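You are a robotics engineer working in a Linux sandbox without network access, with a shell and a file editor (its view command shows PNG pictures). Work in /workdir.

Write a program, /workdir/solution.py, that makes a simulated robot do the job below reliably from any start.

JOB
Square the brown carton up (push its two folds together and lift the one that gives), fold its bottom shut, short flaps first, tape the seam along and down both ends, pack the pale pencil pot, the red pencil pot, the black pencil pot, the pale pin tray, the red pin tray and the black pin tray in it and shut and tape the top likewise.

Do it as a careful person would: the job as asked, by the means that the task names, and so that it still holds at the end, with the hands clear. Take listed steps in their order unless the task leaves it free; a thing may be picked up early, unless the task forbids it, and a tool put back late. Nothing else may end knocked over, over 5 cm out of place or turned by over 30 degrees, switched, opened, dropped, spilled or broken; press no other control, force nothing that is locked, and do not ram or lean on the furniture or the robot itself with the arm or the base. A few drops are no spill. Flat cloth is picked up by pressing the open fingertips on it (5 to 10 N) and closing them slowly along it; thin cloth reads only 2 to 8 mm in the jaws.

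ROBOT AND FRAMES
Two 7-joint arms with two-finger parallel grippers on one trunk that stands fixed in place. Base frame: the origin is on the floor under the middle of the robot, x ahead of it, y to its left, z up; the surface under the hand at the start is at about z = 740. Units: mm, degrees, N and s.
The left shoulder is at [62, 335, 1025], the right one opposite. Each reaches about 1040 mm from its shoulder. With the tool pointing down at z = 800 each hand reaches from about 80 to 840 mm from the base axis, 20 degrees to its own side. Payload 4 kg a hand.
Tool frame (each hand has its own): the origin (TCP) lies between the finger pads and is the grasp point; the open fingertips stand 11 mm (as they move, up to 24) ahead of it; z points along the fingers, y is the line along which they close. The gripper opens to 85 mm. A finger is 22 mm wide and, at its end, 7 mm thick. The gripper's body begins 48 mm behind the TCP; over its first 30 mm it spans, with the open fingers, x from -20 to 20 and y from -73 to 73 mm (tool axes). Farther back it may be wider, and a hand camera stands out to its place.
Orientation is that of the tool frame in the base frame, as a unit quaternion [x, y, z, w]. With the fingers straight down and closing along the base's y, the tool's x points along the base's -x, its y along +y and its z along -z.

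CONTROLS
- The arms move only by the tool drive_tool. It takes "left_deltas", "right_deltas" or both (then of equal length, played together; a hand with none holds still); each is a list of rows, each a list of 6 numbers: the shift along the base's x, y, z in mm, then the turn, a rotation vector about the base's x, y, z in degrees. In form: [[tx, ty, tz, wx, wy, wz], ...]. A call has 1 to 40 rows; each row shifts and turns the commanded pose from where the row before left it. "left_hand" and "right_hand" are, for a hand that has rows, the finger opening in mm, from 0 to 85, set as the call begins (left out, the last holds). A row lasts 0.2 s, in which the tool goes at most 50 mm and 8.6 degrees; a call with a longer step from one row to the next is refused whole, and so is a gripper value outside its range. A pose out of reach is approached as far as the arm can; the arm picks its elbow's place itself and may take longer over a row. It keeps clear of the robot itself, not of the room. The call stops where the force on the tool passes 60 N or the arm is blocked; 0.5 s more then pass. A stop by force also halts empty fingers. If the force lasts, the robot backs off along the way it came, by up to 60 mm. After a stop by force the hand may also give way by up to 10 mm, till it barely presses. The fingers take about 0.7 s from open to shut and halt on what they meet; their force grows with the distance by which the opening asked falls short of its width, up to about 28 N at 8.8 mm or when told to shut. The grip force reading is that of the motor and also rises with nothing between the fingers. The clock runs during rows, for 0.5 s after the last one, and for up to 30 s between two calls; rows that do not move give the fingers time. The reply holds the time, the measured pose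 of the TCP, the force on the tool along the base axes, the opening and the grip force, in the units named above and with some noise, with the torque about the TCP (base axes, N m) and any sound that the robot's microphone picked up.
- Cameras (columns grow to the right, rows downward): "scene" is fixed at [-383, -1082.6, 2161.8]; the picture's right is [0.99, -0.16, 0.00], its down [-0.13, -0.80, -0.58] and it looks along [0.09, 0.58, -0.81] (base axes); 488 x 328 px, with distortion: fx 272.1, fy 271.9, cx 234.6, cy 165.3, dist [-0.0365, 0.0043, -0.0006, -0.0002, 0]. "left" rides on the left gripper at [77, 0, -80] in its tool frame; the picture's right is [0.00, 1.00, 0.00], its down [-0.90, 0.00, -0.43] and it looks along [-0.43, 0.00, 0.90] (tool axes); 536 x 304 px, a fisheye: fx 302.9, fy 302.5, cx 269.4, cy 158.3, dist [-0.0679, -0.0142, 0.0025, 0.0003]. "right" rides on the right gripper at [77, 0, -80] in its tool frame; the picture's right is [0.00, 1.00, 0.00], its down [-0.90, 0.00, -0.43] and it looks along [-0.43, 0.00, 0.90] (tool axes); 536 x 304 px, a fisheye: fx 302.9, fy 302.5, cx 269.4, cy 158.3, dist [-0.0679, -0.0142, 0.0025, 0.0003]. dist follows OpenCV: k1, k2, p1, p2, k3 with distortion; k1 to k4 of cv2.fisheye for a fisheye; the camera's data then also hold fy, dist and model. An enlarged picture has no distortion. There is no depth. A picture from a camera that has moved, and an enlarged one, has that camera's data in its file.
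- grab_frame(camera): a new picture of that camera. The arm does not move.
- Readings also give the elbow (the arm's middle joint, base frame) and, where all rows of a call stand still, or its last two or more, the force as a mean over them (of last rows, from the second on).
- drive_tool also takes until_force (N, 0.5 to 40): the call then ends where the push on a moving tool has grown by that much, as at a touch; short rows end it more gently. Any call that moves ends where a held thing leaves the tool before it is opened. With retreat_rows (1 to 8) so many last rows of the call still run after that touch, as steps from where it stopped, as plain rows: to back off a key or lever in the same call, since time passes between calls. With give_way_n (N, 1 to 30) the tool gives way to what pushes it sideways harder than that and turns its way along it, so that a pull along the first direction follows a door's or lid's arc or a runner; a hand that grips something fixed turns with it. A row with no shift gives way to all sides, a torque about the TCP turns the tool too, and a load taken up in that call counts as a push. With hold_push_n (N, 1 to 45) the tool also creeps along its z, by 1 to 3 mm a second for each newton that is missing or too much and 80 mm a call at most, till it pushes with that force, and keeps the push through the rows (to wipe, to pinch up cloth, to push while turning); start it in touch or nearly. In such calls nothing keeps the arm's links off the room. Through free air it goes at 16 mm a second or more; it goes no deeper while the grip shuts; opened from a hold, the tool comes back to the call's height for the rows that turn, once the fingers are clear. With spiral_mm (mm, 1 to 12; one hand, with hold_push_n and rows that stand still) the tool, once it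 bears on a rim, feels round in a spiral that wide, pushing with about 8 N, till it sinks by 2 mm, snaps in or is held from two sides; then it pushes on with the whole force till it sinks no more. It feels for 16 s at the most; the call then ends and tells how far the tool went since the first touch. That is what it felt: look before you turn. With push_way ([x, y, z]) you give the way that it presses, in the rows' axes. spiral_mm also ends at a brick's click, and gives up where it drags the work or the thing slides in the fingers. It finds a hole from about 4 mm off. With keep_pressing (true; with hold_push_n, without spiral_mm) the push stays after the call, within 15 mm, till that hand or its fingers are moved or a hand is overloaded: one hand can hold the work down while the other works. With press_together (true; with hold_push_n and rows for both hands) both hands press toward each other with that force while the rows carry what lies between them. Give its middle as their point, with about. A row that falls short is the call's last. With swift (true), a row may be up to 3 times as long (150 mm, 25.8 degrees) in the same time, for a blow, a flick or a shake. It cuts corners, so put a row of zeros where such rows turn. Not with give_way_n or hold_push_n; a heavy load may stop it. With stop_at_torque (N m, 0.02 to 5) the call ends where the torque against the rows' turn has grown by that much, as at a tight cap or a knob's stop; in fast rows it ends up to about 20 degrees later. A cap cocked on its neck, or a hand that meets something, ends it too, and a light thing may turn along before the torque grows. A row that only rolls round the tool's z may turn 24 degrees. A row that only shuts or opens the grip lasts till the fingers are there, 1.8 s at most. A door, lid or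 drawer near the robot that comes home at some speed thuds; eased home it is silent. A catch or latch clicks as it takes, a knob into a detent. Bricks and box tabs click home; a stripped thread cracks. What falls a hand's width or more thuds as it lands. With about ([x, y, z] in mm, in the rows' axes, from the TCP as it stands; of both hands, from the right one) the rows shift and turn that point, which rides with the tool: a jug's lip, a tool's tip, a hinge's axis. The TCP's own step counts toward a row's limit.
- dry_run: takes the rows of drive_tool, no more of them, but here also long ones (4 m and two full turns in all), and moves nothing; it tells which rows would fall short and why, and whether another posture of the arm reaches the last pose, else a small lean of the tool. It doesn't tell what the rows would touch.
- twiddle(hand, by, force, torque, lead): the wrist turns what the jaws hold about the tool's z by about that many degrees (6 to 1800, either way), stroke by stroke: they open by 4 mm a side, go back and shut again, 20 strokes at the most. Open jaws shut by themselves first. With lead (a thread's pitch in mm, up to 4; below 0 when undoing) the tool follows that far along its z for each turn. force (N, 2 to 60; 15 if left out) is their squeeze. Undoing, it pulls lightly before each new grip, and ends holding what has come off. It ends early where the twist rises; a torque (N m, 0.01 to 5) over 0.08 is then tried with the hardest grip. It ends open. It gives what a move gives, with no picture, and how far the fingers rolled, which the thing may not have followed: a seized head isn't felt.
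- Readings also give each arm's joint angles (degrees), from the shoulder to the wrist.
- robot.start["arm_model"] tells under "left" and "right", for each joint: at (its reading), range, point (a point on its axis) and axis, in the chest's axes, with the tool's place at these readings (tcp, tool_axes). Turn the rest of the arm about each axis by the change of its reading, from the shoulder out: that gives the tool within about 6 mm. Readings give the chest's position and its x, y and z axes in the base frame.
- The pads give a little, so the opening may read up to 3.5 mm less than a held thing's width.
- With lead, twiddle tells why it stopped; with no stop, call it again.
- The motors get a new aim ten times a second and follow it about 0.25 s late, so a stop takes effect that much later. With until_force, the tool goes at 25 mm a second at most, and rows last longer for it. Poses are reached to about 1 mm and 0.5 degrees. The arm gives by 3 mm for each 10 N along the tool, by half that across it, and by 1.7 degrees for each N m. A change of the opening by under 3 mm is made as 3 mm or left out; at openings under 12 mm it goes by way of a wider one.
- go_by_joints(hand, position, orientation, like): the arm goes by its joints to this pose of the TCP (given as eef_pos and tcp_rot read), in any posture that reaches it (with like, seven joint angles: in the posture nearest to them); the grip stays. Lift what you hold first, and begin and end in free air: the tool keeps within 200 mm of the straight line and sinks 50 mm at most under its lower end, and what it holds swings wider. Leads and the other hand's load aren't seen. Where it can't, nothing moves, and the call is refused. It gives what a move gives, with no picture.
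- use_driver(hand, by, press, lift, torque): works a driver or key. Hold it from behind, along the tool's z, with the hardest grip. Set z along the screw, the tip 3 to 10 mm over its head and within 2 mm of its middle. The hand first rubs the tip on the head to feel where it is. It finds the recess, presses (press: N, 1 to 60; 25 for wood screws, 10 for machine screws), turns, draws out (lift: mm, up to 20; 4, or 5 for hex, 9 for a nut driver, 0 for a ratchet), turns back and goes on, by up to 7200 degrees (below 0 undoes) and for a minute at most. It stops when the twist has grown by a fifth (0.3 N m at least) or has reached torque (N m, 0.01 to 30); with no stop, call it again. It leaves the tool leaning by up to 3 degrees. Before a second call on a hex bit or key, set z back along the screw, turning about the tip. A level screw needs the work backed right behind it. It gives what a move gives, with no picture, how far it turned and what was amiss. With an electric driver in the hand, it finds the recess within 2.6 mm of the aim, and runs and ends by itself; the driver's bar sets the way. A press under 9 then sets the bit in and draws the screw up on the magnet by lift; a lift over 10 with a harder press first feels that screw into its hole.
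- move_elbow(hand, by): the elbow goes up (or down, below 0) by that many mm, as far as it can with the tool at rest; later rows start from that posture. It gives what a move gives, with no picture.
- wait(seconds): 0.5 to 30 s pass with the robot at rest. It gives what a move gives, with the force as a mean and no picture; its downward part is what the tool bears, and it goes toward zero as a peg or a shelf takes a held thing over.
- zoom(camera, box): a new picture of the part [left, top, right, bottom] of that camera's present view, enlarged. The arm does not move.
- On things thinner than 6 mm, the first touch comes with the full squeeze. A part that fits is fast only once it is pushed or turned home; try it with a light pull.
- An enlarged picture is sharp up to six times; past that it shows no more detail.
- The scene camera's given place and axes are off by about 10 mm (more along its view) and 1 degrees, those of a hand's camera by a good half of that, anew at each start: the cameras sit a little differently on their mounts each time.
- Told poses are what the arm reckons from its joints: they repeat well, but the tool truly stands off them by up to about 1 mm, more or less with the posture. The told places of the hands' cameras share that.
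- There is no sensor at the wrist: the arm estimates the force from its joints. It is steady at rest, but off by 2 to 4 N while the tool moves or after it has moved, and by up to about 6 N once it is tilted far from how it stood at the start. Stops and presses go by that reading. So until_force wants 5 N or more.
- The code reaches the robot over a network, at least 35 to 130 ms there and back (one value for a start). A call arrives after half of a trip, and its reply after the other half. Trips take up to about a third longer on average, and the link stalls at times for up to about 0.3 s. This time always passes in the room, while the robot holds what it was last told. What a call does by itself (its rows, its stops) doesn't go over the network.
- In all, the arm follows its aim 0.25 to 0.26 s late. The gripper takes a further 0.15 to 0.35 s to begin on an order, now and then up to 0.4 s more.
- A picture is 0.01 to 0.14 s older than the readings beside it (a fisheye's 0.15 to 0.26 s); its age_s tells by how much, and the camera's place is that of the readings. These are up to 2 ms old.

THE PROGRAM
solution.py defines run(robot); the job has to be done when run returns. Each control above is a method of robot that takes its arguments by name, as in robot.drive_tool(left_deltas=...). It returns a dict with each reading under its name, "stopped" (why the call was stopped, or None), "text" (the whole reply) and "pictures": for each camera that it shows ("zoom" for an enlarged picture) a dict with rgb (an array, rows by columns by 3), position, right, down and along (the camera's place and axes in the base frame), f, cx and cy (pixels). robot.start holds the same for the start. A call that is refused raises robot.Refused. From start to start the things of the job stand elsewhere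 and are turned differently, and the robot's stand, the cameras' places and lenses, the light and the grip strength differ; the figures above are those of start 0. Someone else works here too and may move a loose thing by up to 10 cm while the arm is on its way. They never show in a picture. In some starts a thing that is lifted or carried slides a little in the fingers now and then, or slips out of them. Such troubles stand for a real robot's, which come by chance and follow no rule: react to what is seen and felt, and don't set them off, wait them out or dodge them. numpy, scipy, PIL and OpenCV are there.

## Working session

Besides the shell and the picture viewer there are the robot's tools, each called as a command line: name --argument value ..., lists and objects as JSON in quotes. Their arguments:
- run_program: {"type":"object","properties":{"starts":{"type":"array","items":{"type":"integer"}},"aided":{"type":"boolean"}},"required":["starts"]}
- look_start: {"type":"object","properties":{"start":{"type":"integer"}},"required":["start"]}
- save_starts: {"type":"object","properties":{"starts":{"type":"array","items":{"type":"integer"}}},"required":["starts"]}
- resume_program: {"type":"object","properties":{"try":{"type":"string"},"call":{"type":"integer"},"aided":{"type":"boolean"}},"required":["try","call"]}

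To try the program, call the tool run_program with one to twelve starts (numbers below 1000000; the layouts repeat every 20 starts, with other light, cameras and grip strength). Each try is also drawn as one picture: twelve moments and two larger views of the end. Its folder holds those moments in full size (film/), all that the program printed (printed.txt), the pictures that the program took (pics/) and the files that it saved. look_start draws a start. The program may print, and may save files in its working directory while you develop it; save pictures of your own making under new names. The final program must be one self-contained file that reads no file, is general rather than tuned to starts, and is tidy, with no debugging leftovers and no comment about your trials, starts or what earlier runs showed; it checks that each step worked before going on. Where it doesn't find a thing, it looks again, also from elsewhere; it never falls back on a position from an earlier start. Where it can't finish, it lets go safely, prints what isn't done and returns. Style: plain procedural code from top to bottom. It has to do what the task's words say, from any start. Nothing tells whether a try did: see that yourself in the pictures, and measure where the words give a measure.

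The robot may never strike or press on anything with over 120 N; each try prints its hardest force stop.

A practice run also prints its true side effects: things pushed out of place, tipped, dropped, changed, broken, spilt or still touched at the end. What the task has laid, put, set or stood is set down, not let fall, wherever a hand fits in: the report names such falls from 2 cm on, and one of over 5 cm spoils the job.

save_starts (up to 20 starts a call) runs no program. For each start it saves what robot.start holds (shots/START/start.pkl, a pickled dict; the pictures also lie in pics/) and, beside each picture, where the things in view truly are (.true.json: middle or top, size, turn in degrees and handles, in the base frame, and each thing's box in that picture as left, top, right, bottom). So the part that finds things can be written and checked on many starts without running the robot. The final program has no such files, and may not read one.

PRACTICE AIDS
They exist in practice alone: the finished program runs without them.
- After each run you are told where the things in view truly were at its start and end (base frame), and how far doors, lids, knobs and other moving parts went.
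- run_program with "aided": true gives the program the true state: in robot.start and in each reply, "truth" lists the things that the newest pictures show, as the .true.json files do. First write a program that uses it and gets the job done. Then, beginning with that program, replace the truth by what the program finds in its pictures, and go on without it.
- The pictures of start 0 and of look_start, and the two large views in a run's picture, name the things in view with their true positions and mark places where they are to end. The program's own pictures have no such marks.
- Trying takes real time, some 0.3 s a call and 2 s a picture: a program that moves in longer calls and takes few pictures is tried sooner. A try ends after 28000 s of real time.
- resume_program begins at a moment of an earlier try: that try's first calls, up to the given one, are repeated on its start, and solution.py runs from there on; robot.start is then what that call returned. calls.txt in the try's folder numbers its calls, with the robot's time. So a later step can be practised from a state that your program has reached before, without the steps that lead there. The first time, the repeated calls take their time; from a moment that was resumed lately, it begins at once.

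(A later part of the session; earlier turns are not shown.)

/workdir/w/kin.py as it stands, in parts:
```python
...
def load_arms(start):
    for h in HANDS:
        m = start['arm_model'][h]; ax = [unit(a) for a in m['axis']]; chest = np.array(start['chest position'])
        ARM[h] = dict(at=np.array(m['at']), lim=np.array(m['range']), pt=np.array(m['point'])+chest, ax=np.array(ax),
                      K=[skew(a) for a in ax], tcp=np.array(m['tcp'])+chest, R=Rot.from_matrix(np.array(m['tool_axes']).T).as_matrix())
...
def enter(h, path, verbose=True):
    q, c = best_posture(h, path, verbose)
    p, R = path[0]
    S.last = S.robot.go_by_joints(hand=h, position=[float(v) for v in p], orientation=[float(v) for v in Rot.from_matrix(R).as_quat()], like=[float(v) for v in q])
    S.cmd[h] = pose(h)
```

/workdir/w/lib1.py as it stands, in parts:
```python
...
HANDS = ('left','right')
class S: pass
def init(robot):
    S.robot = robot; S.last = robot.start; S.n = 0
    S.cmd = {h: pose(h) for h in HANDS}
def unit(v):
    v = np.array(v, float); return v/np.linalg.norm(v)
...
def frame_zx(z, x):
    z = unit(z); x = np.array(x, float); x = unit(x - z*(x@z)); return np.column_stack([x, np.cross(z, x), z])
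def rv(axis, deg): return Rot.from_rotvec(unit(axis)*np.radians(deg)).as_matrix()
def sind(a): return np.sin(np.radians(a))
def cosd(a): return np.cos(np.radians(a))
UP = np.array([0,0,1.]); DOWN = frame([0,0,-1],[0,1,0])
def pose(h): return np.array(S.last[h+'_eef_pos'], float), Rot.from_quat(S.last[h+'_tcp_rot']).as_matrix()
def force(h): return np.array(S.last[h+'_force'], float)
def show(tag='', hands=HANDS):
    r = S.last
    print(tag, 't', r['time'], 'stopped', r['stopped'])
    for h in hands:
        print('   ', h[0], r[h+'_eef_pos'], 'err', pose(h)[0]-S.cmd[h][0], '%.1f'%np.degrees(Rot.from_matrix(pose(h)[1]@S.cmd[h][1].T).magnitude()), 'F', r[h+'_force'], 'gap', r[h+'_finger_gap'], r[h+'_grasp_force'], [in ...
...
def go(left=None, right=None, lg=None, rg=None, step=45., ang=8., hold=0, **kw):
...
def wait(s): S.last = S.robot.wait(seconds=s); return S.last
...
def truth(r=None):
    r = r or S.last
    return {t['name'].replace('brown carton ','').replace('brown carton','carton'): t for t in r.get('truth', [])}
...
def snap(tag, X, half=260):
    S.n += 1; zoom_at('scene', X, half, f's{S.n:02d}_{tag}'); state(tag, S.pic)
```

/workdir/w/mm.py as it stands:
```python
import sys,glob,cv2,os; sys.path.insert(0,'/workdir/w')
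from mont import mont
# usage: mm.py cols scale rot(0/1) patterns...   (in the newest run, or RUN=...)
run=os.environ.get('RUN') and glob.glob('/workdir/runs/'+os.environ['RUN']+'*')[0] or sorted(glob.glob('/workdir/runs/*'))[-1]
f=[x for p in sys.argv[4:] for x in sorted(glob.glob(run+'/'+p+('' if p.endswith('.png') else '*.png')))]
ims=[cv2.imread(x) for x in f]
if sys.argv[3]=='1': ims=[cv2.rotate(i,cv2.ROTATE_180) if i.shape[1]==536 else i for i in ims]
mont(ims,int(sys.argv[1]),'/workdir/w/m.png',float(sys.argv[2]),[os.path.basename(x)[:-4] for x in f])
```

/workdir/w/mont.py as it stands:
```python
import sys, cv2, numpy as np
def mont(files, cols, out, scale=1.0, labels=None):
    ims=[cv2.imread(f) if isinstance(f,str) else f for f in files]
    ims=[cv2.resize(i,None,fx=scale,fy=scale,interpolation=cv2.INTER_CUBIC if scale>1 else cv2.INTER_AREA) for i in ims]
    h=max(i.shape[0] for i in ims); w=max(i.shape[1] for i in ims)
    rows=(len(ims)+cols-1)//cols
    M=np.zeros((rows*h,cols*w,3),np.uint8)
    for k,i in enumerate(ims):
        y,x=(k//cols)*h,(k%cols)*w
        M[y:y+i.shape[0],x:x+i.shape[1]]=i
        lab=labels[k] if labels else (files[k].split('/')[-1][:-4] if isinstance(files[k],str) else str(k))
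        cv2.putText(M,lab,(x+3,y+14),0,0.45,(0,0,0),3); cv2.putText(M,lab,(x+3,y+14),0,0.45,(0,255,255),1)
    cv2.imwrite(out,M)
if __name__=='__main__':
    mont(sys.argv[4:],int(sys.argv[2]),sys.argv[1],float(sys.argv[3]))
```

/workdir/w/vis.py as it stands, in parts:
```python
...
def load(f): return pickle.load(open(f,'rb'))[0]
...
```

View /workdir/w/m.png

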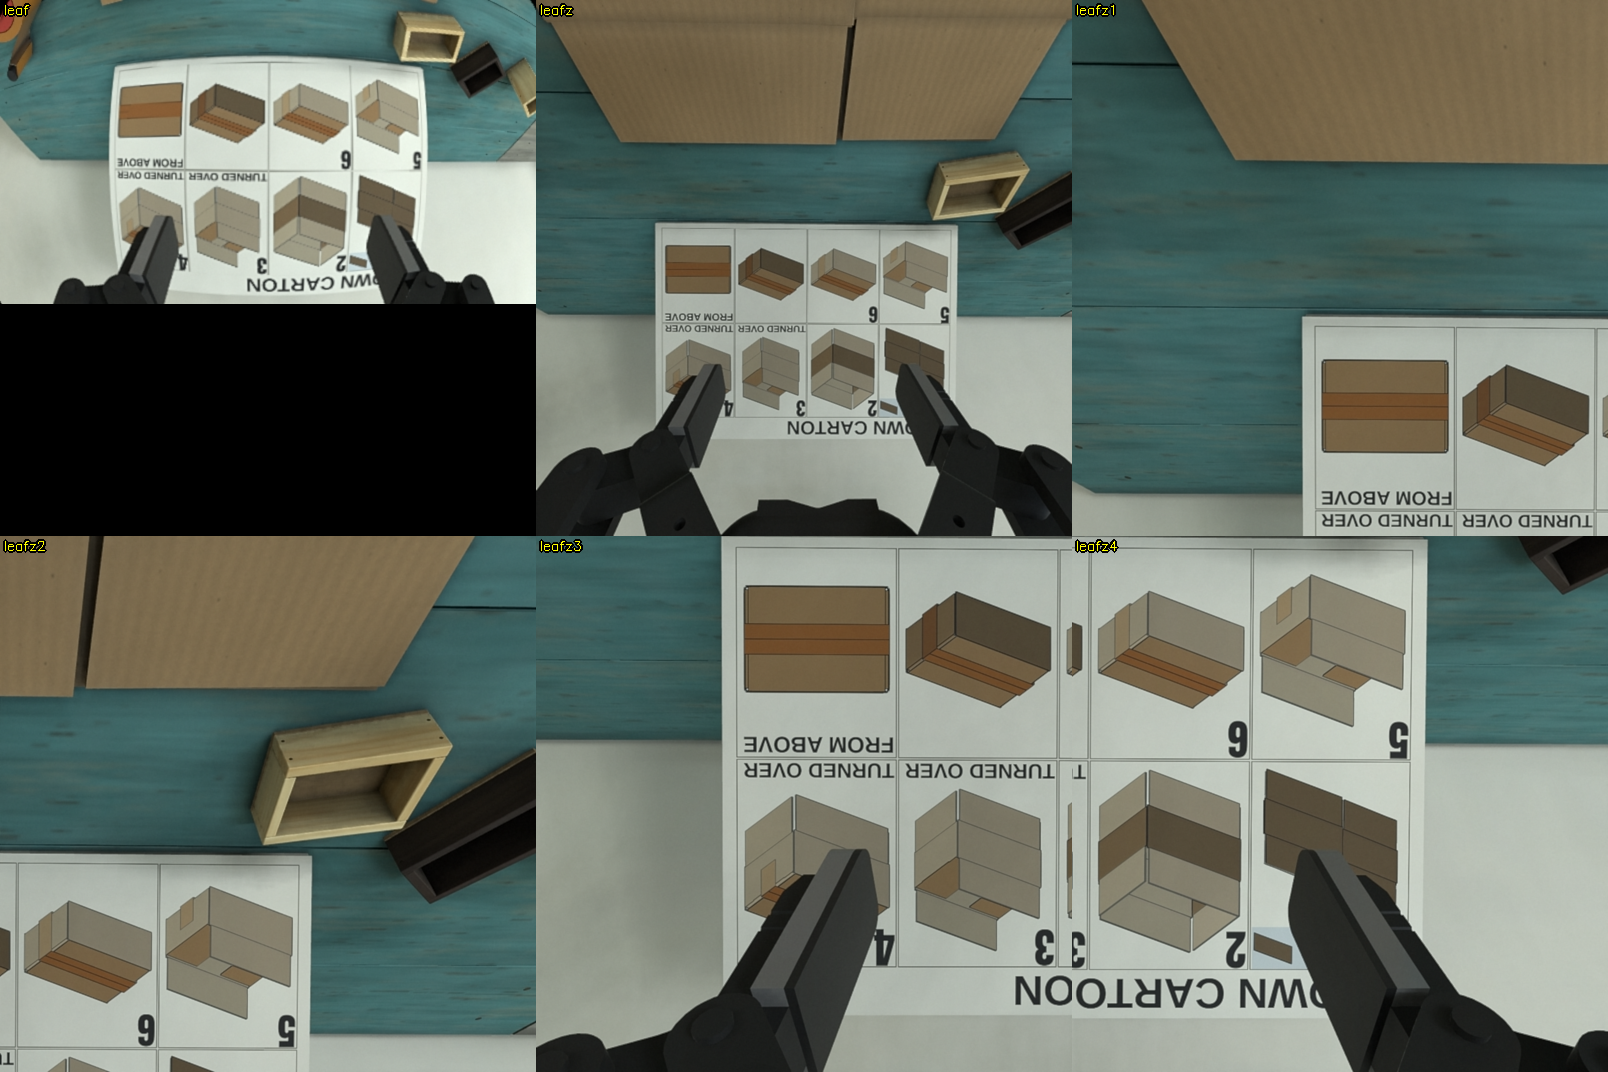

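```bash
cd /workdir; sed -n '/^def run/,$p' runs/007_start3/solution.py; echo ------; sed -n '/^def run/,$p' runs/009_start3/solution.py;  echo; for i in 010 011 012; do echo == $i; sed -n '/^def run/,$p' runs/${i}_start3/solution.py; done; cat runs/010_start3/printed.txt | cut -c1-200; cat runs/011_start3/printed.txt | cut -c1-200
```

```text
def run(robot):
    init(robot); load_arms(robot.start)
    c = truth()['carton']; yaw = c['yaw']
    u = np.array([cosd(yaw), sind(yaw), 0]); v = np.cross(UP, u)
    O = np.array(c['centre'])-110*u; O[2] = 740
    C = O+150*u+80*UP
    def P(a, b, z): return O+a*u+b*v+z*UP
    def tip(p, R, off=(-11,0,22.3)): return (p-R@np.array(off,float), R)
    def RL(t): return frame_zx(-UP*cosd(t)+u*sind(t), -u)
    def RR(t): return frame_zx(-UP*cosd(t)-u*sind(t), u)
    enter('left', [tip(P(-10,0,250),RL(5)), tip(P(-10,0,0),RL(5)), tip(P(40,0,0),RL(60))], False)
    enter('right', [tip(P(392,0,250),RR(10)), tip(P(392,0,0),RR(10)), tip(P(200,0,160),RR(10))], False)
    go(left=tip(P(-12,0,15),RL(6)), right=tip(P(392,0,15),RR(10)), lg=50, rg=50, hold=2)
    go(left=tip(P(-12,0,2.5),RL(6)), right=tip(P(392,0,9.5),RR(10)), hold=2)
    def tipat(h): p, R = pose(h); q = p+R@np.array([-11,0,22.3])-O; return np.array([q@u, q@v, q[2]])
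    for s in (0,2,4,6,8,10,12,14,16,20):
        go(left=tip(P(s,0,2.5),RL(6)), right=tip(P(380-s,0,9.5),RR(10)), step=3, hold=2)
        print(s, tipat('left'), tipat('right'), force('left'), force('right'))
        snap(f'sq{s}', C)
------
def run(robot):
    init(robot); load_arms(robot.start)
    u = np.array([0,-1.,0]); v = np.cross(UP, u)
    O = np.array([373,-45,740.])
    C = O+150*u+80*UP
    def P(a, b, z): return O+a*u+b*v+z*UP
    def tip(p, R, off=(-11,0,22.3)): return (p-R@np.array(off,float), R)
    def RL(t): return frame_zx(-UP*cosd(t)+u*sind(t), -u)
    def RR(t): return frame_zx(-UP*cosd(t)-u*sind(t), u)
    def tipat(h): p, R = pose(h); q = p+R@np.array([-11,0,22.3])-O; return np.array([q@u, q@v, q[2]])
    def rep(tag): print(tag, tipat('left'), tipat('right'), force('left'), force('right')); snap(tag, C)
    grab('scene'); S.scene = S.pic['pictures']['scene']
    go(left=tip(P(10,0,2.5),RL(6)), right=tip(P(370,0,8.7),RR(10)), step=3, hold=1)
    def poses(t):
        s = np.interp(t, [2,10,25,60], [10,8,3,2])
        shift = np.interp(t, [15,60], [0,50])
        tl = np.interp(t, [15,80], [6,55]); tr = np.interp(t, [30,90,130], [10,-25,-35])
        over = np.interp(t, [25,60], [0,8])
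        L = tip(P(s+shift-22*sind(tl-6)*cosd(tl),0,2.5), RL(tl))
        Rr = tip(P(220+160*cosd(t)-s+shift,0,3.1+160*sind(t)), RR(tr), (-11,0,22.3-over))
        return L, Rr
    def arc(t0, t1):
        ps = [poses(t) for t in np.linspace(t0, t1, int(abs(t1-t0)/3)+2)]
        go(left=[p[0] for p in ps], right=[p[1] for p in ps], hold=1)
    t0 = 2
    for t1 in (15, 40, 65, 90):
        arc(t0, t1); rep(f'arc{t1}'); t0 = t1
    for t1 in (90, 110, 125):
        arc(t0, t1); rep(f'arc{t1}')
        arc(t1, 45); rep(f'back{t1}'); wait(5); rep('wait'); t0 = 45

== 010
def run(robot):
    init(robot); load_arms(robot.start)
    u = np.array([0,-1.,0]); v = np.cross(UP, u)
    O = np.array([373,-45,740.])
    C = O+150*u+80*UP
    grab('scene'); S.scene = S.pic['pictures']['scene']
    p, R = pose('right')
    go(right=[(p+30*UP+10*u, R),(p+150*UP+30*u, R)]); snap('rel', C)
    wait(10); snap('rel', C)
    wait(30); snap('rel', C)
    p, R = pose('left')
    go(left=[(p+30*UP-10*u, R), (p+300*UP-50*u, R)])
    X = np.array([450,150,1100.])
    enter('right', [cam_pose(X+[0,-450,80], X+[0,0,80])])
    enter('left', [(X, frame_zx(-UP,[1,0,0]))])
    go(lg=85, hold=4)
    zoom_at('right', X+[0,0,120], 190, 'h1')
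    go(left=(X, frame_zx(-UP,[0,-1,0])))
    zoom_at('right', X+[0,0,120], 190, 'h2')
    zoom_at('right', X+[0,0,40], 90, 'h3')
    go(lg=0, hold=4)
    zoom_at('right', X+[0,0,40], 90, 'h4')
    go(left=(X, frame_zx(-UP,[1,0,0])))
    zoom_at('right', X+[0,0,40], 90, 'h5')
    go(left=(X, frame_zx(-UP,[0,1,0])), lg=40)
    zoom_at('right', X+[0,0,40], 90, 'h6')
== 011
def run(robot):
    init(robot); load_arms(robot.start)
    u = np.array([0,-1.,0]); v = np.cross(UP, u)
    O = np.array([373,-45,740.])
    C = O+150*u+80*UP
    grab('scene'); S.scene = S.pic['pictures']['scene']; state('held', S.pic)
    p, R = pose('right')
    go(right=[(p+10*UP+5*u, R),(p+30*UP+10*u, R),(p+150*UP+30*u, R)], step=5); snap('rel', C)
    wait(10); snap('rel', C)
    wait(30); snap('rel', C)
== 012
def run(robot):
    init(robot); load_arms(robot.start)
    G0 = (np.array([392,-571,769.]), rv(UP,10)); grip = gun_grip(45)
    p, R = hand_for_gun(G0, grip); s = np.array([0,-1.,0])
    A = np.array([373,-150,749.5+12])
    path = [(p+200*UP,R),(p,R),(p+250*UP,R), hand_for_gun(gun_at(A+100*UP,s,90),grip), hand_for_gun(gun_at(A,s,90),grip), hand_for_gun(gun_at(A+250*s,s,45),grip)]
    enter('right', path)
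    go(right=[(p-60*R[:,2]+10*UP,R),(p,R)], rg=60, hold=1); show('at')
    go(rg=0, hold=5); show('shut', ['right'])
    snap('shut', G0[0], 200); gun_err(grip)
    go(right=(p+60*UP,R), step=10, hold=2); snap('lift', G0[0]+60*UP, 200); gun_err(grip)
    wait(5); snap('lift', G0[0]+60*UP, 200); gun_err(grip)
    enter('left', [cam_pose(np.array([330,100,950.]), A+40*UP)])
    go(right=path[2:4], step=25, ang=5, hold=2); snap('up', A+200*UP, 250); gun_err(grip); show('up')
    grab('right', 'own')
rel backB=0.1 backT=0.1 backW=142.4 frontB=0.0 frontT=0.1 leftB=0.0 leftT=0.0 leftW=37.6 | carton [371.0, -186.0, 742.0] y-90.0 t0
rel backB=0.1 backT=0.1 backW=142.4 frontB=0.0 frontT=0.1 leftB=0.0 leftT=0.0 leftW=37.6 | carton [371.0, -186.0, 742.0] y-90.0 t0
rel backB=0.1 backT=0.1 backW=142.4 frontB=0.0 frontT=0.1 leftB=0.0 leftT=0.0 leftW=37.6 | carton [371.0, -186.0, 742.0] y-90.0 t0
  posture right cost 0.1 [-42  18 -30  88 126 -93 107] [-42  18 -30  88 126 -93 107] max [ 42  18  30  88 126  93 107]
  posture left cost 0.1 [ 30  15   7  77  -2  86 -22] [ 30  15   7  77  -2  86 -22] max [30 15  7 77  2 86 22]
held backB=0.1 backT=0.1 backW=60.0 frontT=0.1 leftB=0.0 leftT=0.0 leftW=120.0 rightB=-0.0 rightT=-0.0 rightW=120.0 | carton [372.0, -216.0, 752.0] y-90.0 t5
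rel backB=0.1 backT=0.1 backW=123.4 frontB=0.4 frontT=0.7 leftB=0.0 leftT=0.0 leftW=56.6 rightW=56.6 | carton [367.0, -220.0, 742.0] y-91.0 t0
rel backB=0.1 backT=0.1 backW=123.4 frontB=0.4 frontT=0.7 leftB=0.0 leftT=0.0 leftW=56.6 rightW=56.6 | carton [367.0, -220.0, 742.0] y-91.0 t0
rel backB=0.1 backT=0.1 backW=123.4 frontB=0.4 frontT=0.7 leftB=0.0 leftT=0.0 leftW=56.6 rightW=56.6 | carton [367.0, -220.0, 742.0] y-91.0 t0
```

```bash
cd /workdir; python3 - <<'E'
import json,numpy as np
for s in range(20):
    T={}
    for c in ('scene','left','right'):
        for t in json.load(open(f'shots/{s}/pics/000_{c}.true.json'))['things']: T[t['name']]=t
    c=T['brown carton']; g=T.get('red tape gun'); l=T.get('leaflet')
    print(s,'carton',c['centre'][:2],c['yaw'],'gun',g and (g['centre'][:2],g['yaw']),'leaf',l and (l['centre'][:2],l['yaw']), [ [int(x) for x in T[n]['centre'][:2]] for n in T if 'pot' in n or 'tray' in n])
E
```

```text
0 carton [473.0, -307.0] -105.0 gun None leaf None [[357, 175], [357, 45], [603, 117], [345, -67], [484, -78], [511, 44]]
1 carton [588.0, -225.0] -105.0 gun None leaf None [[438, 32], [495, 208], [534, 116], [388, -104], [405, 199], [572, 11]]
2 carton [504.0, -306.0] -107.0 gun None leaf None [[535, -93], [612, -90], [374, 14], [432, -80], [495, 113], [646, 167]]
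3 carton [373.0, -155.0] -90.0 gun None leaf ([707.0, -235.0], -90.0) [[572, 179], [383, 103], [235, 185], [545, -47], [345, 256], [581, 64]]
4 carton [381.0, -76.0] -74.0 gun None leaf ([732.0, -130.0], -83.0) [[309, 294], [541, 389], [590, 230], [363, 117], [448, 236], [553, 86]]
5 carton [373.0, -55.0] -90.0 gun None leaf None [[498, 364], [409, 317], [312, 293], [268, 160], [415, 140], [583, 216]]
6 carton [554.0, -135.0] -114.0 gun None leaf None [[470, 316], [593, 303], [425, 182], [428, 88], [537, 163], [748, 122]]
7 carton [349.0, -135.0] -73.0 gun None leaf None [[384, 294], [576, 346], [497, 120], [399, 75], [339, 194], [618, 173]]
8 carton [346.0, -215.0] -74.0 gun None leaf ([689.0, -332.0], -90.0) [[528, 208], [618, -43], [351, 46], [291, 139], [473, 45], [640, 100]]
9 carton [408.0, -76.0] -70.0 gun None leaf None [[529, 251], [541, 158], [695, 231], [349, 112], [361, 202], [451, 362]]Traceback (most recent call last):
  File "<stdin>", line 6, in <module>
KeyError: 'brown carton'
```

```bash
cd /workdir; cat > w/e5.py <<'E'
def run(robot):
    init(robot); load_arms(robot.start)
    c = truth()['carton']; yaw = c['yaw']
    u = np.array([cosd(yaw), sind(yaw), 0]); v = np.cross(UP, u)
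    O = np.array(c['centre'])-110*u; O[2] = 740
    C = O+190*u+80*UP
    def P(a, b, z): return O+a*u+b*v+z*UP
    def tip(p, R, off=(-11,0,22.3)): return (p-R@np.array(off,float), R)
    def RL(t): return frame_zx(-UP*cosd(t)+u*sind(t), -u)
    def RR(t): return frame_zx(-UP*cosd(t)-u*sind(t), u)
    def tipat(h): p, R = pose(h); q = p+R@np.array([-11,0,22.3])-O; return np.array([q@u, q@v, q[2]])
    def rep(tag): print(tag, tipat('left'), tipat('right'), force('left'), force('right')); snap(tag, C, 230)
    def poses(t):
        s = np.interp(t, [2,10,25,60], [10,8,3,1])
        B = 220+np.interp(t, [10,70], [0,80])
        beta = max(0, t-82)*47/53
        tl = np.interp(t, [15,80,100], [6,15,28]); tr = np.interp(t, [30,80,135], [10,-15,0])
        over = np.interp(t, [25,60], [0,12])
        w = t-beta
        L = tip(P(B-220*cosd(beta)+s-3*sind(w),0,2.5+220*sind(beta)), RL(tl))
        Rr = tip(P(B+160*cosd(w)-s+3*sind(w),0,3.1+160*sind(w)), RR(tr), (-11,0,22.3-over))
        return L, Rr
    def arc(t0, t1):
        ps = [poses(t) for t in np.linspace(t0, t1, int(abs(t1-t0)/3)+2)]
        go(left=[p[0] for p in ps], right=[p[1] for p in ps], hold=1)
    enter('left', [tip(P(-12,0,250),RL(6))]+[poses(t)[0] for t in (2,80,135)])
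    enter('right', [tip(P(392,0,250),RR(10))]+[poses(t)[1] for t in (2,80,135)])
    go(left=tip(P(-12,0,15),RL(6)), right=tip(P(392,0,15),RR(10)), lg=50, rg=50, hold=2)
    go(left=tip(P(-12,0,2.5),RL(6)), right=tip(P(392,0,8.7),RR(10)), hold=2)
    go(left=tip(P(10,0,2.5),RL(6)), right=tip(P(370,0,8.7),RR(10)), step=3, hold=1)
    t0 = 2
    for t1 in (40, 82, 100, 120, 135, 138):
        arc(t0, t1); rep(f'arc{t1}'); t0 = t1
    wait(20); rep('held')
    for t1 in (120, 100, 85, 70, 60):
        arc(t0, t1); rep(f'back{t1}'); t0 = t1
E
cat w/lib1.py w/kin.py w/e5.py > solution.py
```

```text
(no output)
```

run_program --starts '[3]' --aided true

```text
start 3: the program ran to its end; ended at 80 s after 29 calls; force stops 0; side effects: carton right is still touched; carton left is still touched; picture: runs/017_start3/film.png
truly, at the start (base frame, mm): brown carton middle [373.0, -155.0, 742.0], turned -90.0 degrees; pale pencil pot middle [572.0, 179.0, 775.0], turned -32.0 degrees; brown carton inside top [331.0, -155.0, 823.0], turned -90.0 degrees; red pencil pot middle [383.0, 103.0, 775.0], turned -168.0 degrees; black pencil pot middle [235.0, 185.0, 775.0], turned 3.0 degrees; pale pin tray middle [545.0, -47.0, 757.0], turned -80.0 degrees; red pin tray middle [345.0, 256.0, 757.0], turned 152.0 degrees; black pin tray middle [581.0, 64.0, 757.0], turned 144.0 degrees; leaflet middle [707.0, -235.0, 873.0], turned -90.0 degrees; brown carton front top flap middle [462.0, -155.0, 742.0], turned to 0.0 degrees (shut 90.0, open 0.0); brown carton left top flap middle [458.0, -125.0, 748.0], turned to 0.0 degrees (shut 90.0, open 0.0); brown carton back top flap middle [462.0, -315.0, 751.0], turned to 0.0 degrees (shut 90.0, open 0.0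); brown carton left wall middle [373.0, -125.0, 748.0], turned to 2.0 degrees (shut 90.0, open 0.0); brown carton back wall middle [373.0, -315.0, 751.0], turned to 178.0 degrees (shut 90.0, open 0.0); brown carton left bottom flap middle [288.0, -125.0, 748.0], turned to 0.0 degrees (shut 90.0, open 0.0); brown carton front bottom flap middle [284.0, -155.0, 742.0], turned to 0.0 degrees (shut 90.0, open 0.0)
truly, at the end (base frame, mm): brown carton middle [376.0, -220.0, 744.0], turned -90.0 degrees; pale pencil pot middle [572.0, 179.0, 775.0], turned -32.0 degrees; brown carton inside top [334.0, -222.0, 826.0], turned -90.0 degrees; red pencil pot middle [383.0, 103.0, 775.0], turned -168.0 degrees; black pencil pot middle [235.0, 185.0, 775.0], turned 3.0 degrees; pale pin tray middle [545.0, -47.0, 757.0], turned -80.0 degrees; red pin tray middle [345.0, 256.0, 757.0], turned 152.0 degrees; black pin tray middle [581.0, 64.0, 757.0], turned 144.0 degrees; brown carton left wall middle [376.0, -151.0, 818.0], turned to 59.3 degrees (shut 90.0, open 0.0); brown carton right wall middle [376.0, -375.0, 810.0], turned to 59.3 degrees (shut 90.0, open 0.0); brown carton left bottom flap middle [291.0, -151.0, 818.0], turned to 0.0 degrees (shut 90.0, open 0.0); brown carton left top flap middle [461.0, -151.0, 818.0], turned to 0.0 degrees (shut 90.0, open 0.0); brown carton back wall middle [376.0, -305.0, 884.0], turned to 120.7 degrees (shut 90.0, open 0.0); brown carton right bottom flap middle [291.0, -374.0, 810.0], turned to -0.0 degrees (shut 90.0, open 0.0); brown carton right top flap middle [461.0, -374.0, 810.0], turned to -0.0 degrees (shut 90.0, open 0.0); brown carton back bottom flap middle [287.0, -305.0, 884.0], turned to 0.0 degrees (shut 90.0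, open 0.0)
truly, parts that move: brown carton front top flap turns from 90 (shut) to 0 (open) degrees: 0 at the start, 0 to 0 on the way, 0 at the end; brown carton left top flap turns from 90 (shut) to 0 (open) degrees: 0 at the start, 0 to 0 on the way, 0 at the end; brown carton back top flap turns from 90 (shut) to 0 (open) degrees: 0 at the start, 0 to 0 on the way, 0 at the end; brown carton left wall turns from 90 (shut) to 0 (open) degrees: 2 at the start, 2 to 135 on the way, 59.3 at the end; brown carton back wall turns from 90 (shut) to 0 (open) degrees: 178 at the start, 45 to 178 on the way, 120.7 at the end; brown carton left bottom flap turns from 90 (shut) to 0 (open) degrees: 0 at the start, 0 to 0 on the way, 0 at the end; brown carton front bottom flap turns from 90 (shut) to 0 (open) degrees: 0 at the start, 0 to 0 on the way, 0 at the end; brown carton back bottom flap turns from 90 (shut) to 0 (open) degrees: 0 at the start, 0 to 0 on the way, 0 at the end
0.0 leftW=38.0 rightB=-0.0 rightT=-0.0 rightW=38.0 | carton [373.0, -194.0, 742.0] y-90.0 t0
arc82 [69.5  1.6  4.4] [329.3   0.7 156.8] [-0.6 14.3  6.3] [ 1.1 -7.5 15.6]
arc82 backT=0.0 backW=102.3 leftB=0.0 leftT=0.0 leftW=77.8 rightB=-0.0 rightT=-0.0 rightW=77.8 | carton [374.0, -226.0, 744.0] y-90.0 t1
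arc100 [81.1  0.3 59. ] [323.    1.5 159.2] [-0.7  1.2 -1.3] [ 0.8 -2.2  3.3]
arc100 backT=0.0 backW=84.2 leftB=0.0 leftT=0.0 leftW=95.8 rightB=-0.0 rightT=-0.0 rightW=95.8 | carton [374.0, -232.0, 772.0] y-90.0 t16
arc120 [115.3   0.7 126.9] [314.2   1.4 157.6] [-0.3  4.5 -0.2] [-0.8 -6.  20.9]
arc120 backB=0.0 backW=60.4 leftB=0.0 leftT=0.0 leftW=119.6 rightB=-0.0 rightT=-0.0 rightW=119.6 | carton [374.0, -250.0, 805.0] y-90.0 t36
arc135 [148.5   0.5 164.3] [308.3   1.7 158. ] [ 0.5  2.3 -2.2] [-1.5 -5.2 20.3]
arc135 backB=0.0 backW=45.0 leftB=0.0 leftT=0.0 leftW=135.0 rightB=-0.0 rightT=-0.0 rightW=135.0 | carton [375.0, -266.0, 824.0] y-90.0 t49
arc138 [152.7   0.7 168.3] [311.9   2.  157.6] [-0.6  7.5 -4.1] [ -1.3 -14.1  19.7]
arc138 backB=0.0 backW=45.0 leftB=0.0 leftT=0.0 leftW=135.0 rightB=-0.0 rightT=-0.0 rightW=135.0 | carton [375.0, -268.0, 825.0] y-90.0 t50
held [152.5   1.2 171.1] [311.3   1.9 157.2] [-1.1  9.3  0.2] [  0.2 -13.3  19.1]
held backB=0.0 backW=45.0 leftB=0.0 leftT=0.0 leftW=135.0 rightB=-0.0 rightT=-0.0 rightW=135.0 | carton [375.0, -266.0, 827.0] y-90.0 t51
back120 [114.2  -0.9 127.4] [314.2   1.9 157.5] [-1.5  4.1 -0.2] [-1.  -5.1 20.4]
back120 backB=0.0 backW=60.8 leftB=0.0 leftT=0.0 leftW=119.2 rightB=-0.0 rightT=-0.0 rightW=119.2 | carton [375.0, -247.0, 807.0] y-90.0 t37
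back100 [81.2  0.1 64. ] [321.3   2.2 156.7] [-0.8 10.1  3.6] [ 2.2 -3.7 17.1]
back100 backB=0.0 backW=82.3 leftB=0.0 leftT=0.0 leftW=97.7 rightB=-0.0 rightT=-0.0 rightW=97.7 | carton [376.0, -231.0, 774.0] y-90.0 t17
back85 [73.2 -0.6 11.8] [325.9   2.7 156.6] [-0.7  8.9 -1.7] [ 1.3 -5.4 18.6]
back85 backB=0.0 backW=96.8 leftB=0.0 leftT=0.0 leftW=83.2 rightB=-0.0 rightT=-0.0 rightW=83.2 | carton [376.0, -229.0, 749.0] y-90.0 t4
back70 [73.7  0.1  3.6] [360.3   2.3 146.2] [-2.4 11.6  5.3] [ 1.2 -6.9 14.1]
back70 backB=0.0 backW=111.6 leftB=0.0 leftT=0.0 leftW=68.5 rightB=-0.0 rightT=-0.0 rightW=68.4 | carton [376.0, -230.0, 745.0] y-90.0 t2
back60 [64.5  0.6  3.6] [372.8   2.1 134.4] [-0.6  1.9  1. ] [  2.5 -10.1  12.8]
back60 backB=0.0 backW=120.7 leftB=0.0 leftT=0.0 leftW=59.3 rightB=-0.0 rightT=-0.0 rightW=59.3 | carton [376.0, -220.0, 744.0] y-90.0 t1
```

```bash
cd /workdir; python3 w/mm.py 4 0.8 0 's0*.png' 's1*.png'; head -8 runs/017_start3/printed.txt; cat runs/017_start3/calls.txt | tr '\n' ';'
```

```text
  posture left cost 0.6 [  10   30  -55   86 -157  -70   22] [  16   44  -54   93 -146  -35   11] max [ 25  52  55 102 157  70  22]
  posture right cost 0.4 [-72  16 -55 102   4  71 -73] [-35  14 -34 120  11  47 -96] max [ 72  40  55 126  29  71 118]
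arc40 [37.3  0.5  2.3] [384.4   0.7 101.5] [ 0.4  5.5 -0.9] [ 0.9 -5.6  1.7]
arc40 backT=0.0 backW=142.0 leftB=0.0 leftT=0.0 leftW=38.0 rightB=-0.0 rightT=-0.0 rightW=38.0 | carton [373.0, -194.0, 742.0] y-90.0 t0
arc82 [69.5  1.6  4.4] [329.3   0.7 156.8] [-0.6 14.3  6.3] [ 1.1 -7.5 15.6]
arc82 backT=0.0 backW=102.3 leftB=0.0 leftT=0.0 leftW=77.8 rightB=-0.0 rightT=-0.0 rightW=77.8 | carton [374.0, -226.0, 744.0] y-90.0 t1
arc100 [81.1  0.3 59. ] [323.    1.5 159.2] [-0.7  1.2 -1.3] [ 0.8 -2.2  3.3]
arc100 backT=0.0 backW=84.2 leftB=0.0 leftT=0.0 leftW=95.8 rightB=-0.0 rightT=-0.0 rightW=95.8 | carton [374.0, -232.0, 772.0] y-90.0 t16
1 10.9 s go_by_joints;2 22.7 s go_by_joints;3 24.9 s drive_tool;4 26.2 s drive_tool;5 28.6 s drive_tool;6 32.2 s drive_tool;7 32.3 s zoom;8 36.4 s drive_tool;9 36.5 s zoom;10 39.2 s drive_tool;11 39.4 s zoom;12 42.3 s drive_tool;13 42.4 s zoom;14 44.7 s drive_tool;15 44.8 s zoom;16 46.2 s drive_tool;17 46.4 s zoom;18 67.0 s wait;19 67.1 s zoom;20 70.4 s drive_tool;21 70.5 s zoom;22 72.9 s drive_tool;23 73.1 s zoom;24 75.3 s drive_tool;25 75.4 s zoom;26 77.7 s drive_tool;27 77.8 s zoom;28 79.6 s drive_tool;29 79.8 s zoom;
```

View /workdir/w/m.png

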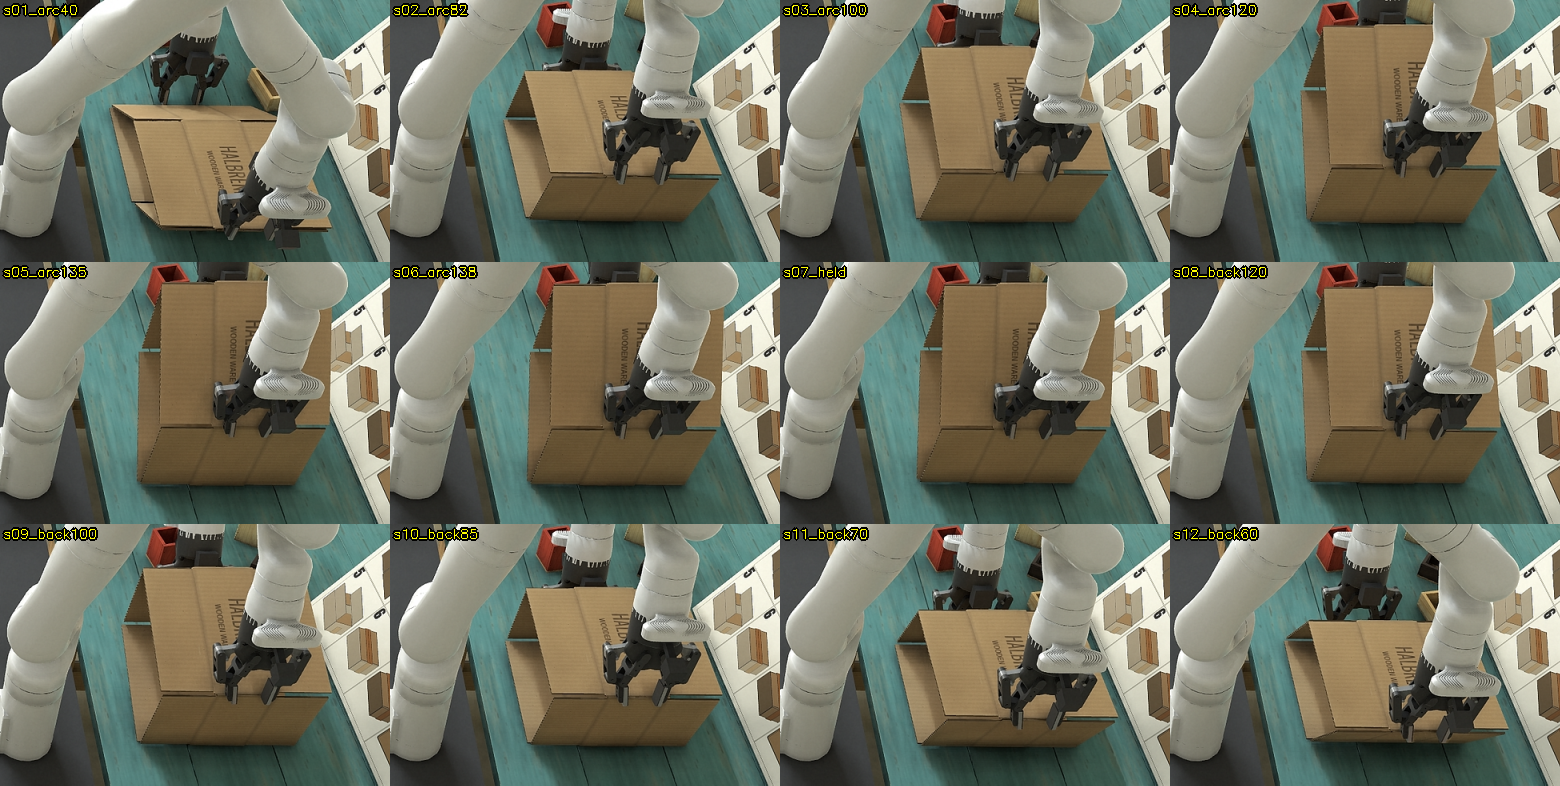

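```bash
cd /workdir; cat > w/box.py <<'E'
def tipz(g): return np.interp(g, [0,40,50,70,85], [24,22.7,22.3,17,11])
def tip_pose(p, R, off): return (p-R@np.array(off,float), R)
def tip_now(h, off): p, R = pose(h); return p+R@np.array(off,float)
def pinch_pose(h, c, M, r, lam, half, g=50):
    out = M[:,0]*(-1 if h == 'left' else 1)
    R = frame_zx(-(out*sind(lam)+r*cosd(lam)), r)
    return tip_pose(c+out*half, R, (11,0,tipz(g)))
def flip_path(c0, M0, c1, turn, r0, off, lam, half, n=8):
    ways = {h: [] for h in HANDS}; u = M0[:,0]
    hi = 740+168
    for k, z in [(0,c0[2]),(0,(c0[2]+hi)/2)]+[(i/n,hi) for i in range(1,n)]+[(1,max(c1[2]+20,hi-15)),(1,c1[2])]:
        Q = rv(u, turn*k); c = c0+(c1-c0)*k; c[2] = z
        for h in HANDS: ways[h].append(pinch_pose(h, c+Q@off, Q@M0, Q@r0, lam, half))
    return ways
E
cat > w/e6.py <<'E'
def run(robot):
    init(robot); load_arms(robot.start)
    u = np.array([0,-1.,0]); v = np.cross(UP, u)
    O = np.array([373,-45,740.])
    C = O+190*u+80*UP
    (pl, Rl), (pr, Rr) = pose('left'), pose('right')
    go(left=[(pl-3*u-8*UP,Rl),(pl-15*u-8*UP,Rl),(pl-40*u+60*UP,Rl),(pl-60*u+200*UP,Rl)], right=[(pr+15*u+5*UP,Rr),(pr+40*u+15*UP,Rr),(pr+70*u+40*UP,Rr),(pr+90*u+100*UP,Rr)], step=15)
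    snap('rel', C)
    t = truth(S.pic)
    c0 = np.array([375,-45-190.,740+80]); M0 = np.column_stack([u,UP,-v]); r0 = unit(UP-v); off = 15*UP
    c1 = c0.copy(); c1[2] = 740+129
    ways = flip_path(c0, M0, c1, -90, r0, off, 58, 110-5)
    for h in HANDS:
        enter(h, [pinch_pose(h, c0+off+100*UP, M0, r0, 58, 170), pinch_pose(h, c0+off, M0, r0, 58, 150)]+ways[h])
    go(**{h: pinch_pose(h, c0+off, M0, r0, 58, 150) for h in HANDS}); snap('near', C)
    for half in (120,113,109,105):
        go(**{h: pinch_pose(h, c0+off, M0, r0, 58, half) for h in HANDS}, step=8, hold=2); show(f'half{half}'); snap('pinch', C)
    go(**{h: ways[h][:5] for h in HANDS}, step=20, ang=5); show('mid'); snap('mid', C)
    go(**{h: ways[h][5:-1] for h in HANDS}, step=20, ang=5); show('end'); snap('end', C)
    go(**{h: ways[h][-1:] for h in HANDS}, step=8, hold=2); show('down'); snap('down', C)
    Q = rv(u,-90)
    go(**{h: [pinch_pose(h, c1+Q@off, Q@M0, Q@r0, 58, 120), pinch_pose(h, c1+Q@off+20*UP, Q@M0, Q@r0, 58, 170)] for h in HANDS}, step=8); show('free'); snap('free', C)
    for t in S.pic['truth']: 
        if 'carton' in t['name']: print(t)
E
cat w/lib1.py w/kin.py w/box.py w/e6.py > solution.py
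```

```text
(no output)
```

resume_program --try "017_start3" --call 24 --aided true

```text
start 3: the program crashed; ended at 77 s after 3 calls; force stops 0; side effects: none; picture: runs/018_start3/film.png
truly, at the start (base frame, mm): brown carton middle [373.0, -155.0, 742.0], turned -90.0 degrees; pale pencil pot middle [572.0, 179.0, 775.0], turned -32.0 degrees; brown carton inside top [331.0, -155.0, 823.0], turned -90.0 degrees; red pencil pot middle [383.0, 103.0, 775.0], turned -168.0 degrees; black pencil pot middle [235.0, 185.0, 775.0], turned 3.0 degrees; pale pin tray middle [545.0, -47.0, 757.0], turned -80.0 degrees; red pin tray middle [345.0, 256.0, 757.0], turned 152.0 degrees; black pin tray middle [581.0, 64.0, 757.0], turned 144.0 degrees; leaflet middle [707.0, -235.0, 873.0], turned -90.0 degrees; brown carton front top flap middle [462.0, -155.0, 742.0], turned to 0.0 degrees (shut 90.0, open 0.0); brown carton left top flap middle [458.0, -125.0, 748.0], turned to 0.0 degrees (shut 90.0, open 0.0); brown carton back top flap middle [462.0, -315.0, 751.0], turned to 0.0 degrees (shut 90.0, open 0.0); brown carton left wall middle [373.0, -125.0, 748.0], turned to 2.0 degrees (shut 90.0, open 0.0); brown carton back wall middle [373.0, -315.0, 751.0], turned to 178.0 degrees (shut 90.0, open 0.0); brown carton left bottom flap middle [288.0, -125.0, 748.0], turned to 0.0 degrees (shut 90.0, open 0.0); brown carton front bottom flap middle [284.0, -155.0, 742.0], turned to 0.0 degrees (shut 90.0, open 0.0)
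truly, at the end (base frame, mm): brown carton middle [375.0, -234.0, 742.0], turned -90.0 degrees; pale pencil pot middle [572.0, 179.0, 775.0], turned -32.0 degrees; red pencil pot middle [383.0, 103.0, 775.0], turned -168.0 degrees; black pencil pot middle [235.0, 185.0, 775.0], turned 3.0 degrees; pale pin tray middle [545.0, -47.0, 757.0], turned -80.0 degrees; red pin tray middle [345.0, 256.0, 757.0], turned 152.0 degrees; black pin tray middle [581.0, 64.0, 757.0], turned 144.0 degrees; brown carton left wall middle [375.0, -140.0, 822.0], turned to 76.7 degrees (shut 90.0, open 0.0); brown carton left bottom flap middle [290.0, -141.0, 822.0], turned to 0.0 degrees (shut 90.0, open 0.0); brown carton left top flap middle [460.0, -140.0, 822.0], turned to 0.0 degrees (shut 90.0, open 0.0); brown carton right wall middle [375.0, -364.0, 821.0], turned to 76.7 degrees (shut 90.0, open 0.0); brown carton right bottom flap middle [290.0, -364.0, 821.0], turned to -0.0 degrees (shut 90.0, open 0.0); brown carton right top flap middle [460.0, -364.0, 821.0], turned to -0.0 degrees (shut 90.0, open 0.0); brown carton back wall middle [375.0, -270.0, 901.0], turned to 103.3 degrees (shut 90.0, open 0.0); brown carton front bottom flap middle [286.0, -234.0, 742.0], turned to 0.0 degrees (shut 90.0, open 0.0); brown carton front top flap middle [464.0, -233.0, 742.0], turned to 0.0 degrees (shut 90.0, open 0.0)
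truly, parts that move: brown carton front top flap turns from 90 (shut) to 0 (open) degrees: 0 at the start, 0 to 0 on the way, 0 at the end; brown carton left top flap turns from 90 (shut) to 0 (open) degrees: 0 at the start, 0 to 0 on the way, 0 at the end; brown carton back top flap turns from 90 (shut) to 0 (open) degrees: 0 at the start, 0 to 0 on the way, 0 at the end; brown carton left wall turns from 90 (shut) to 0 (open) degrees: 2 at the start, 2 to 135 on the way, 76.7 at the end; brown carton back wall turns from 90 (shut) to 0 (open) degrees: 178 at the start, 45 to 178 on the way, 103.3 at the end; brown carton left bottom flap turns from 90 (shut) to 0 (open) degrees: 0 at the start, 0 to 0 on the way, 0 at the end; brown carton front bottom flap turns from 90 (shut) to 0 (open) degrees: 0 at the start, 0 to 0.1 on the way, 0 at the end; brown carton back bottom flap turns from 90 (shut) to 0 (open) degrees: 0 at the start, 0 to 0 on the way, 0 at the end
rel backW=103.3 frontB=0.0 leftB=0.0 leftT=0.0 leftW=76.7 rightB=-0.0 rightT=-0.0 rightW=76.7 | carton [375.0, -234.0, 742.0] y-90.0 t0
Traceback (most recent call last):
  File "solution.py", line 189, in run
    enter(h, [pinch_pose(h, c0+off+100*UP, M0, r0, 58, 170), pinch_pose(h, c0+off, M0, r0, 58, 150)]+ways[h])
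    ~~~~~^^^^^^^^^^^^^^^^^^^^^^^^^^^^^^^^^^^^^^^^^^^^^^^^^^^^^^^^^^^^^^^^^^^^^^^^^^^^^^^^^^^^^^^^^^^^^^^^^^^^
  File "solution.py", line 160, in enter
    S.last = S.robot.go_by_joints(hand=h, position=[float(v) for v in p], orientation=[float(v) for v in Rot.from_matrix(R).as_quat()], like=[float(v) for v in q])
                                                                                                                                                                ^
TypeError: 'NoneType' object is not iterable
```

```bash
cd /workdir; cat > w/box.py <<'E'
def tipz(g): return np.interp(g, [0,40,50,70,85], [24,22.7,22.3,17,11])
def tip_pose(p, R, off): return (p-R@np.array(off,float), R)
def tip_now(h, off): p, R = pose(h); return p+R@np.array(off,float)
def pinch_pose(h, c, M, rho, lam, gap, off=(0,0), skew=0, g=50):
    """M: u, n, a. rho: direction of the hand's lean, from n toward a."""
    sg = -1 if h == 'left' else 1; u, n, a = M.T
    along = n*cosd(skew)+u*sind(skew); out = sg*(u*cosd(skew)-n*sind(skew))
    r = along*cosd(rho)+a*sind(rho)
    R = frame_zx(-(out*sind(lam)+r*cosd(lam)), r)
    return tip_pose(c+sg*110*u+along*off[0]+a*off[1]+out*gap, R, (11,0,tipz(g)))
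def flip_frames(c0, M0, c1, turn, n=8):
    hi = 740+168; out = []
    for k, z in [(0,c0[2]),(0,(c0[2]+hi)/2)]+[(i/n,hi) for i in range(1,n)]+[(1,max(c1[2]+20,hi-15)),(1,c1[2])]:
        c = c0+(c1-c0)*k; c[2] = z; out.append((c, rv(M0[:,0], turn*k)@M0))
    return out
E
cat > w/e6.py <<'E'
def run(robot):
    init(robot); load_arms(robot.start)
    u = np.array([0,-1.,0]); v = np.cross(UP, u)
    O = np.array([373,-45,740.])
    C = O+190*u+80*UP
    c0 = np.array([375,-252.,740+81]); M0 = np.column_stack([u,UP,-v])
    c1 = c0.copy(); c1[2] = 740+129; c1[1] = -235
    F = flip_frames(c0, M0, c1, -90)
    def pp(h, f, gap, up=0): return pinch_pose(h, f[0]+up*UP, f[1], 20, 58, gap, (15,0), 10)
    ways = {h: [pp(h, f, -4) for f in F] for h in HANDS}
    for h in HANDS:
        enter(h, [pp(h, F[0], 50, 60), pp(h, F[0], 30)]+ways[h])
    go(**{h: pp(h, F[0], 30) for h in HANDS}); snap('near', C)
    for gap in (10,4,0,-4):
        go(**{h: pp(h, F[0], gap) for h in HANDS}, step=8, hold=2); show(f'gap{gap}'); snap('pinch', C)
    go(**{h: ways[h][:5] for h in HANDS}, step=20, ang=5); show('mid'); snap('mid', C)
    go(**{h: ways[h][5:-1] for h in HANDS}, step=20, ang=5); show('end'); snap('end', C)
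    go(**{h: ways[h][-1:] for h in HANDS}, step=8, hold=2); show('down'); snap('down', C)
    go(**{h: [pp(h, F[-1], 15), pp(h, F[-1], 60, 20)] for h in HANDS}, step=8); show('free'); snap('free', C)
    for t in S.pic['truth']: 
        if 'carton' in t['name']: print({k: t[k] for k in t if k in ('name','centre','pivot','now','top')})
E
cat w/lib1.py w/kin.py w/box.py w/e6.py > solution.py
```

```text
(no output)
```

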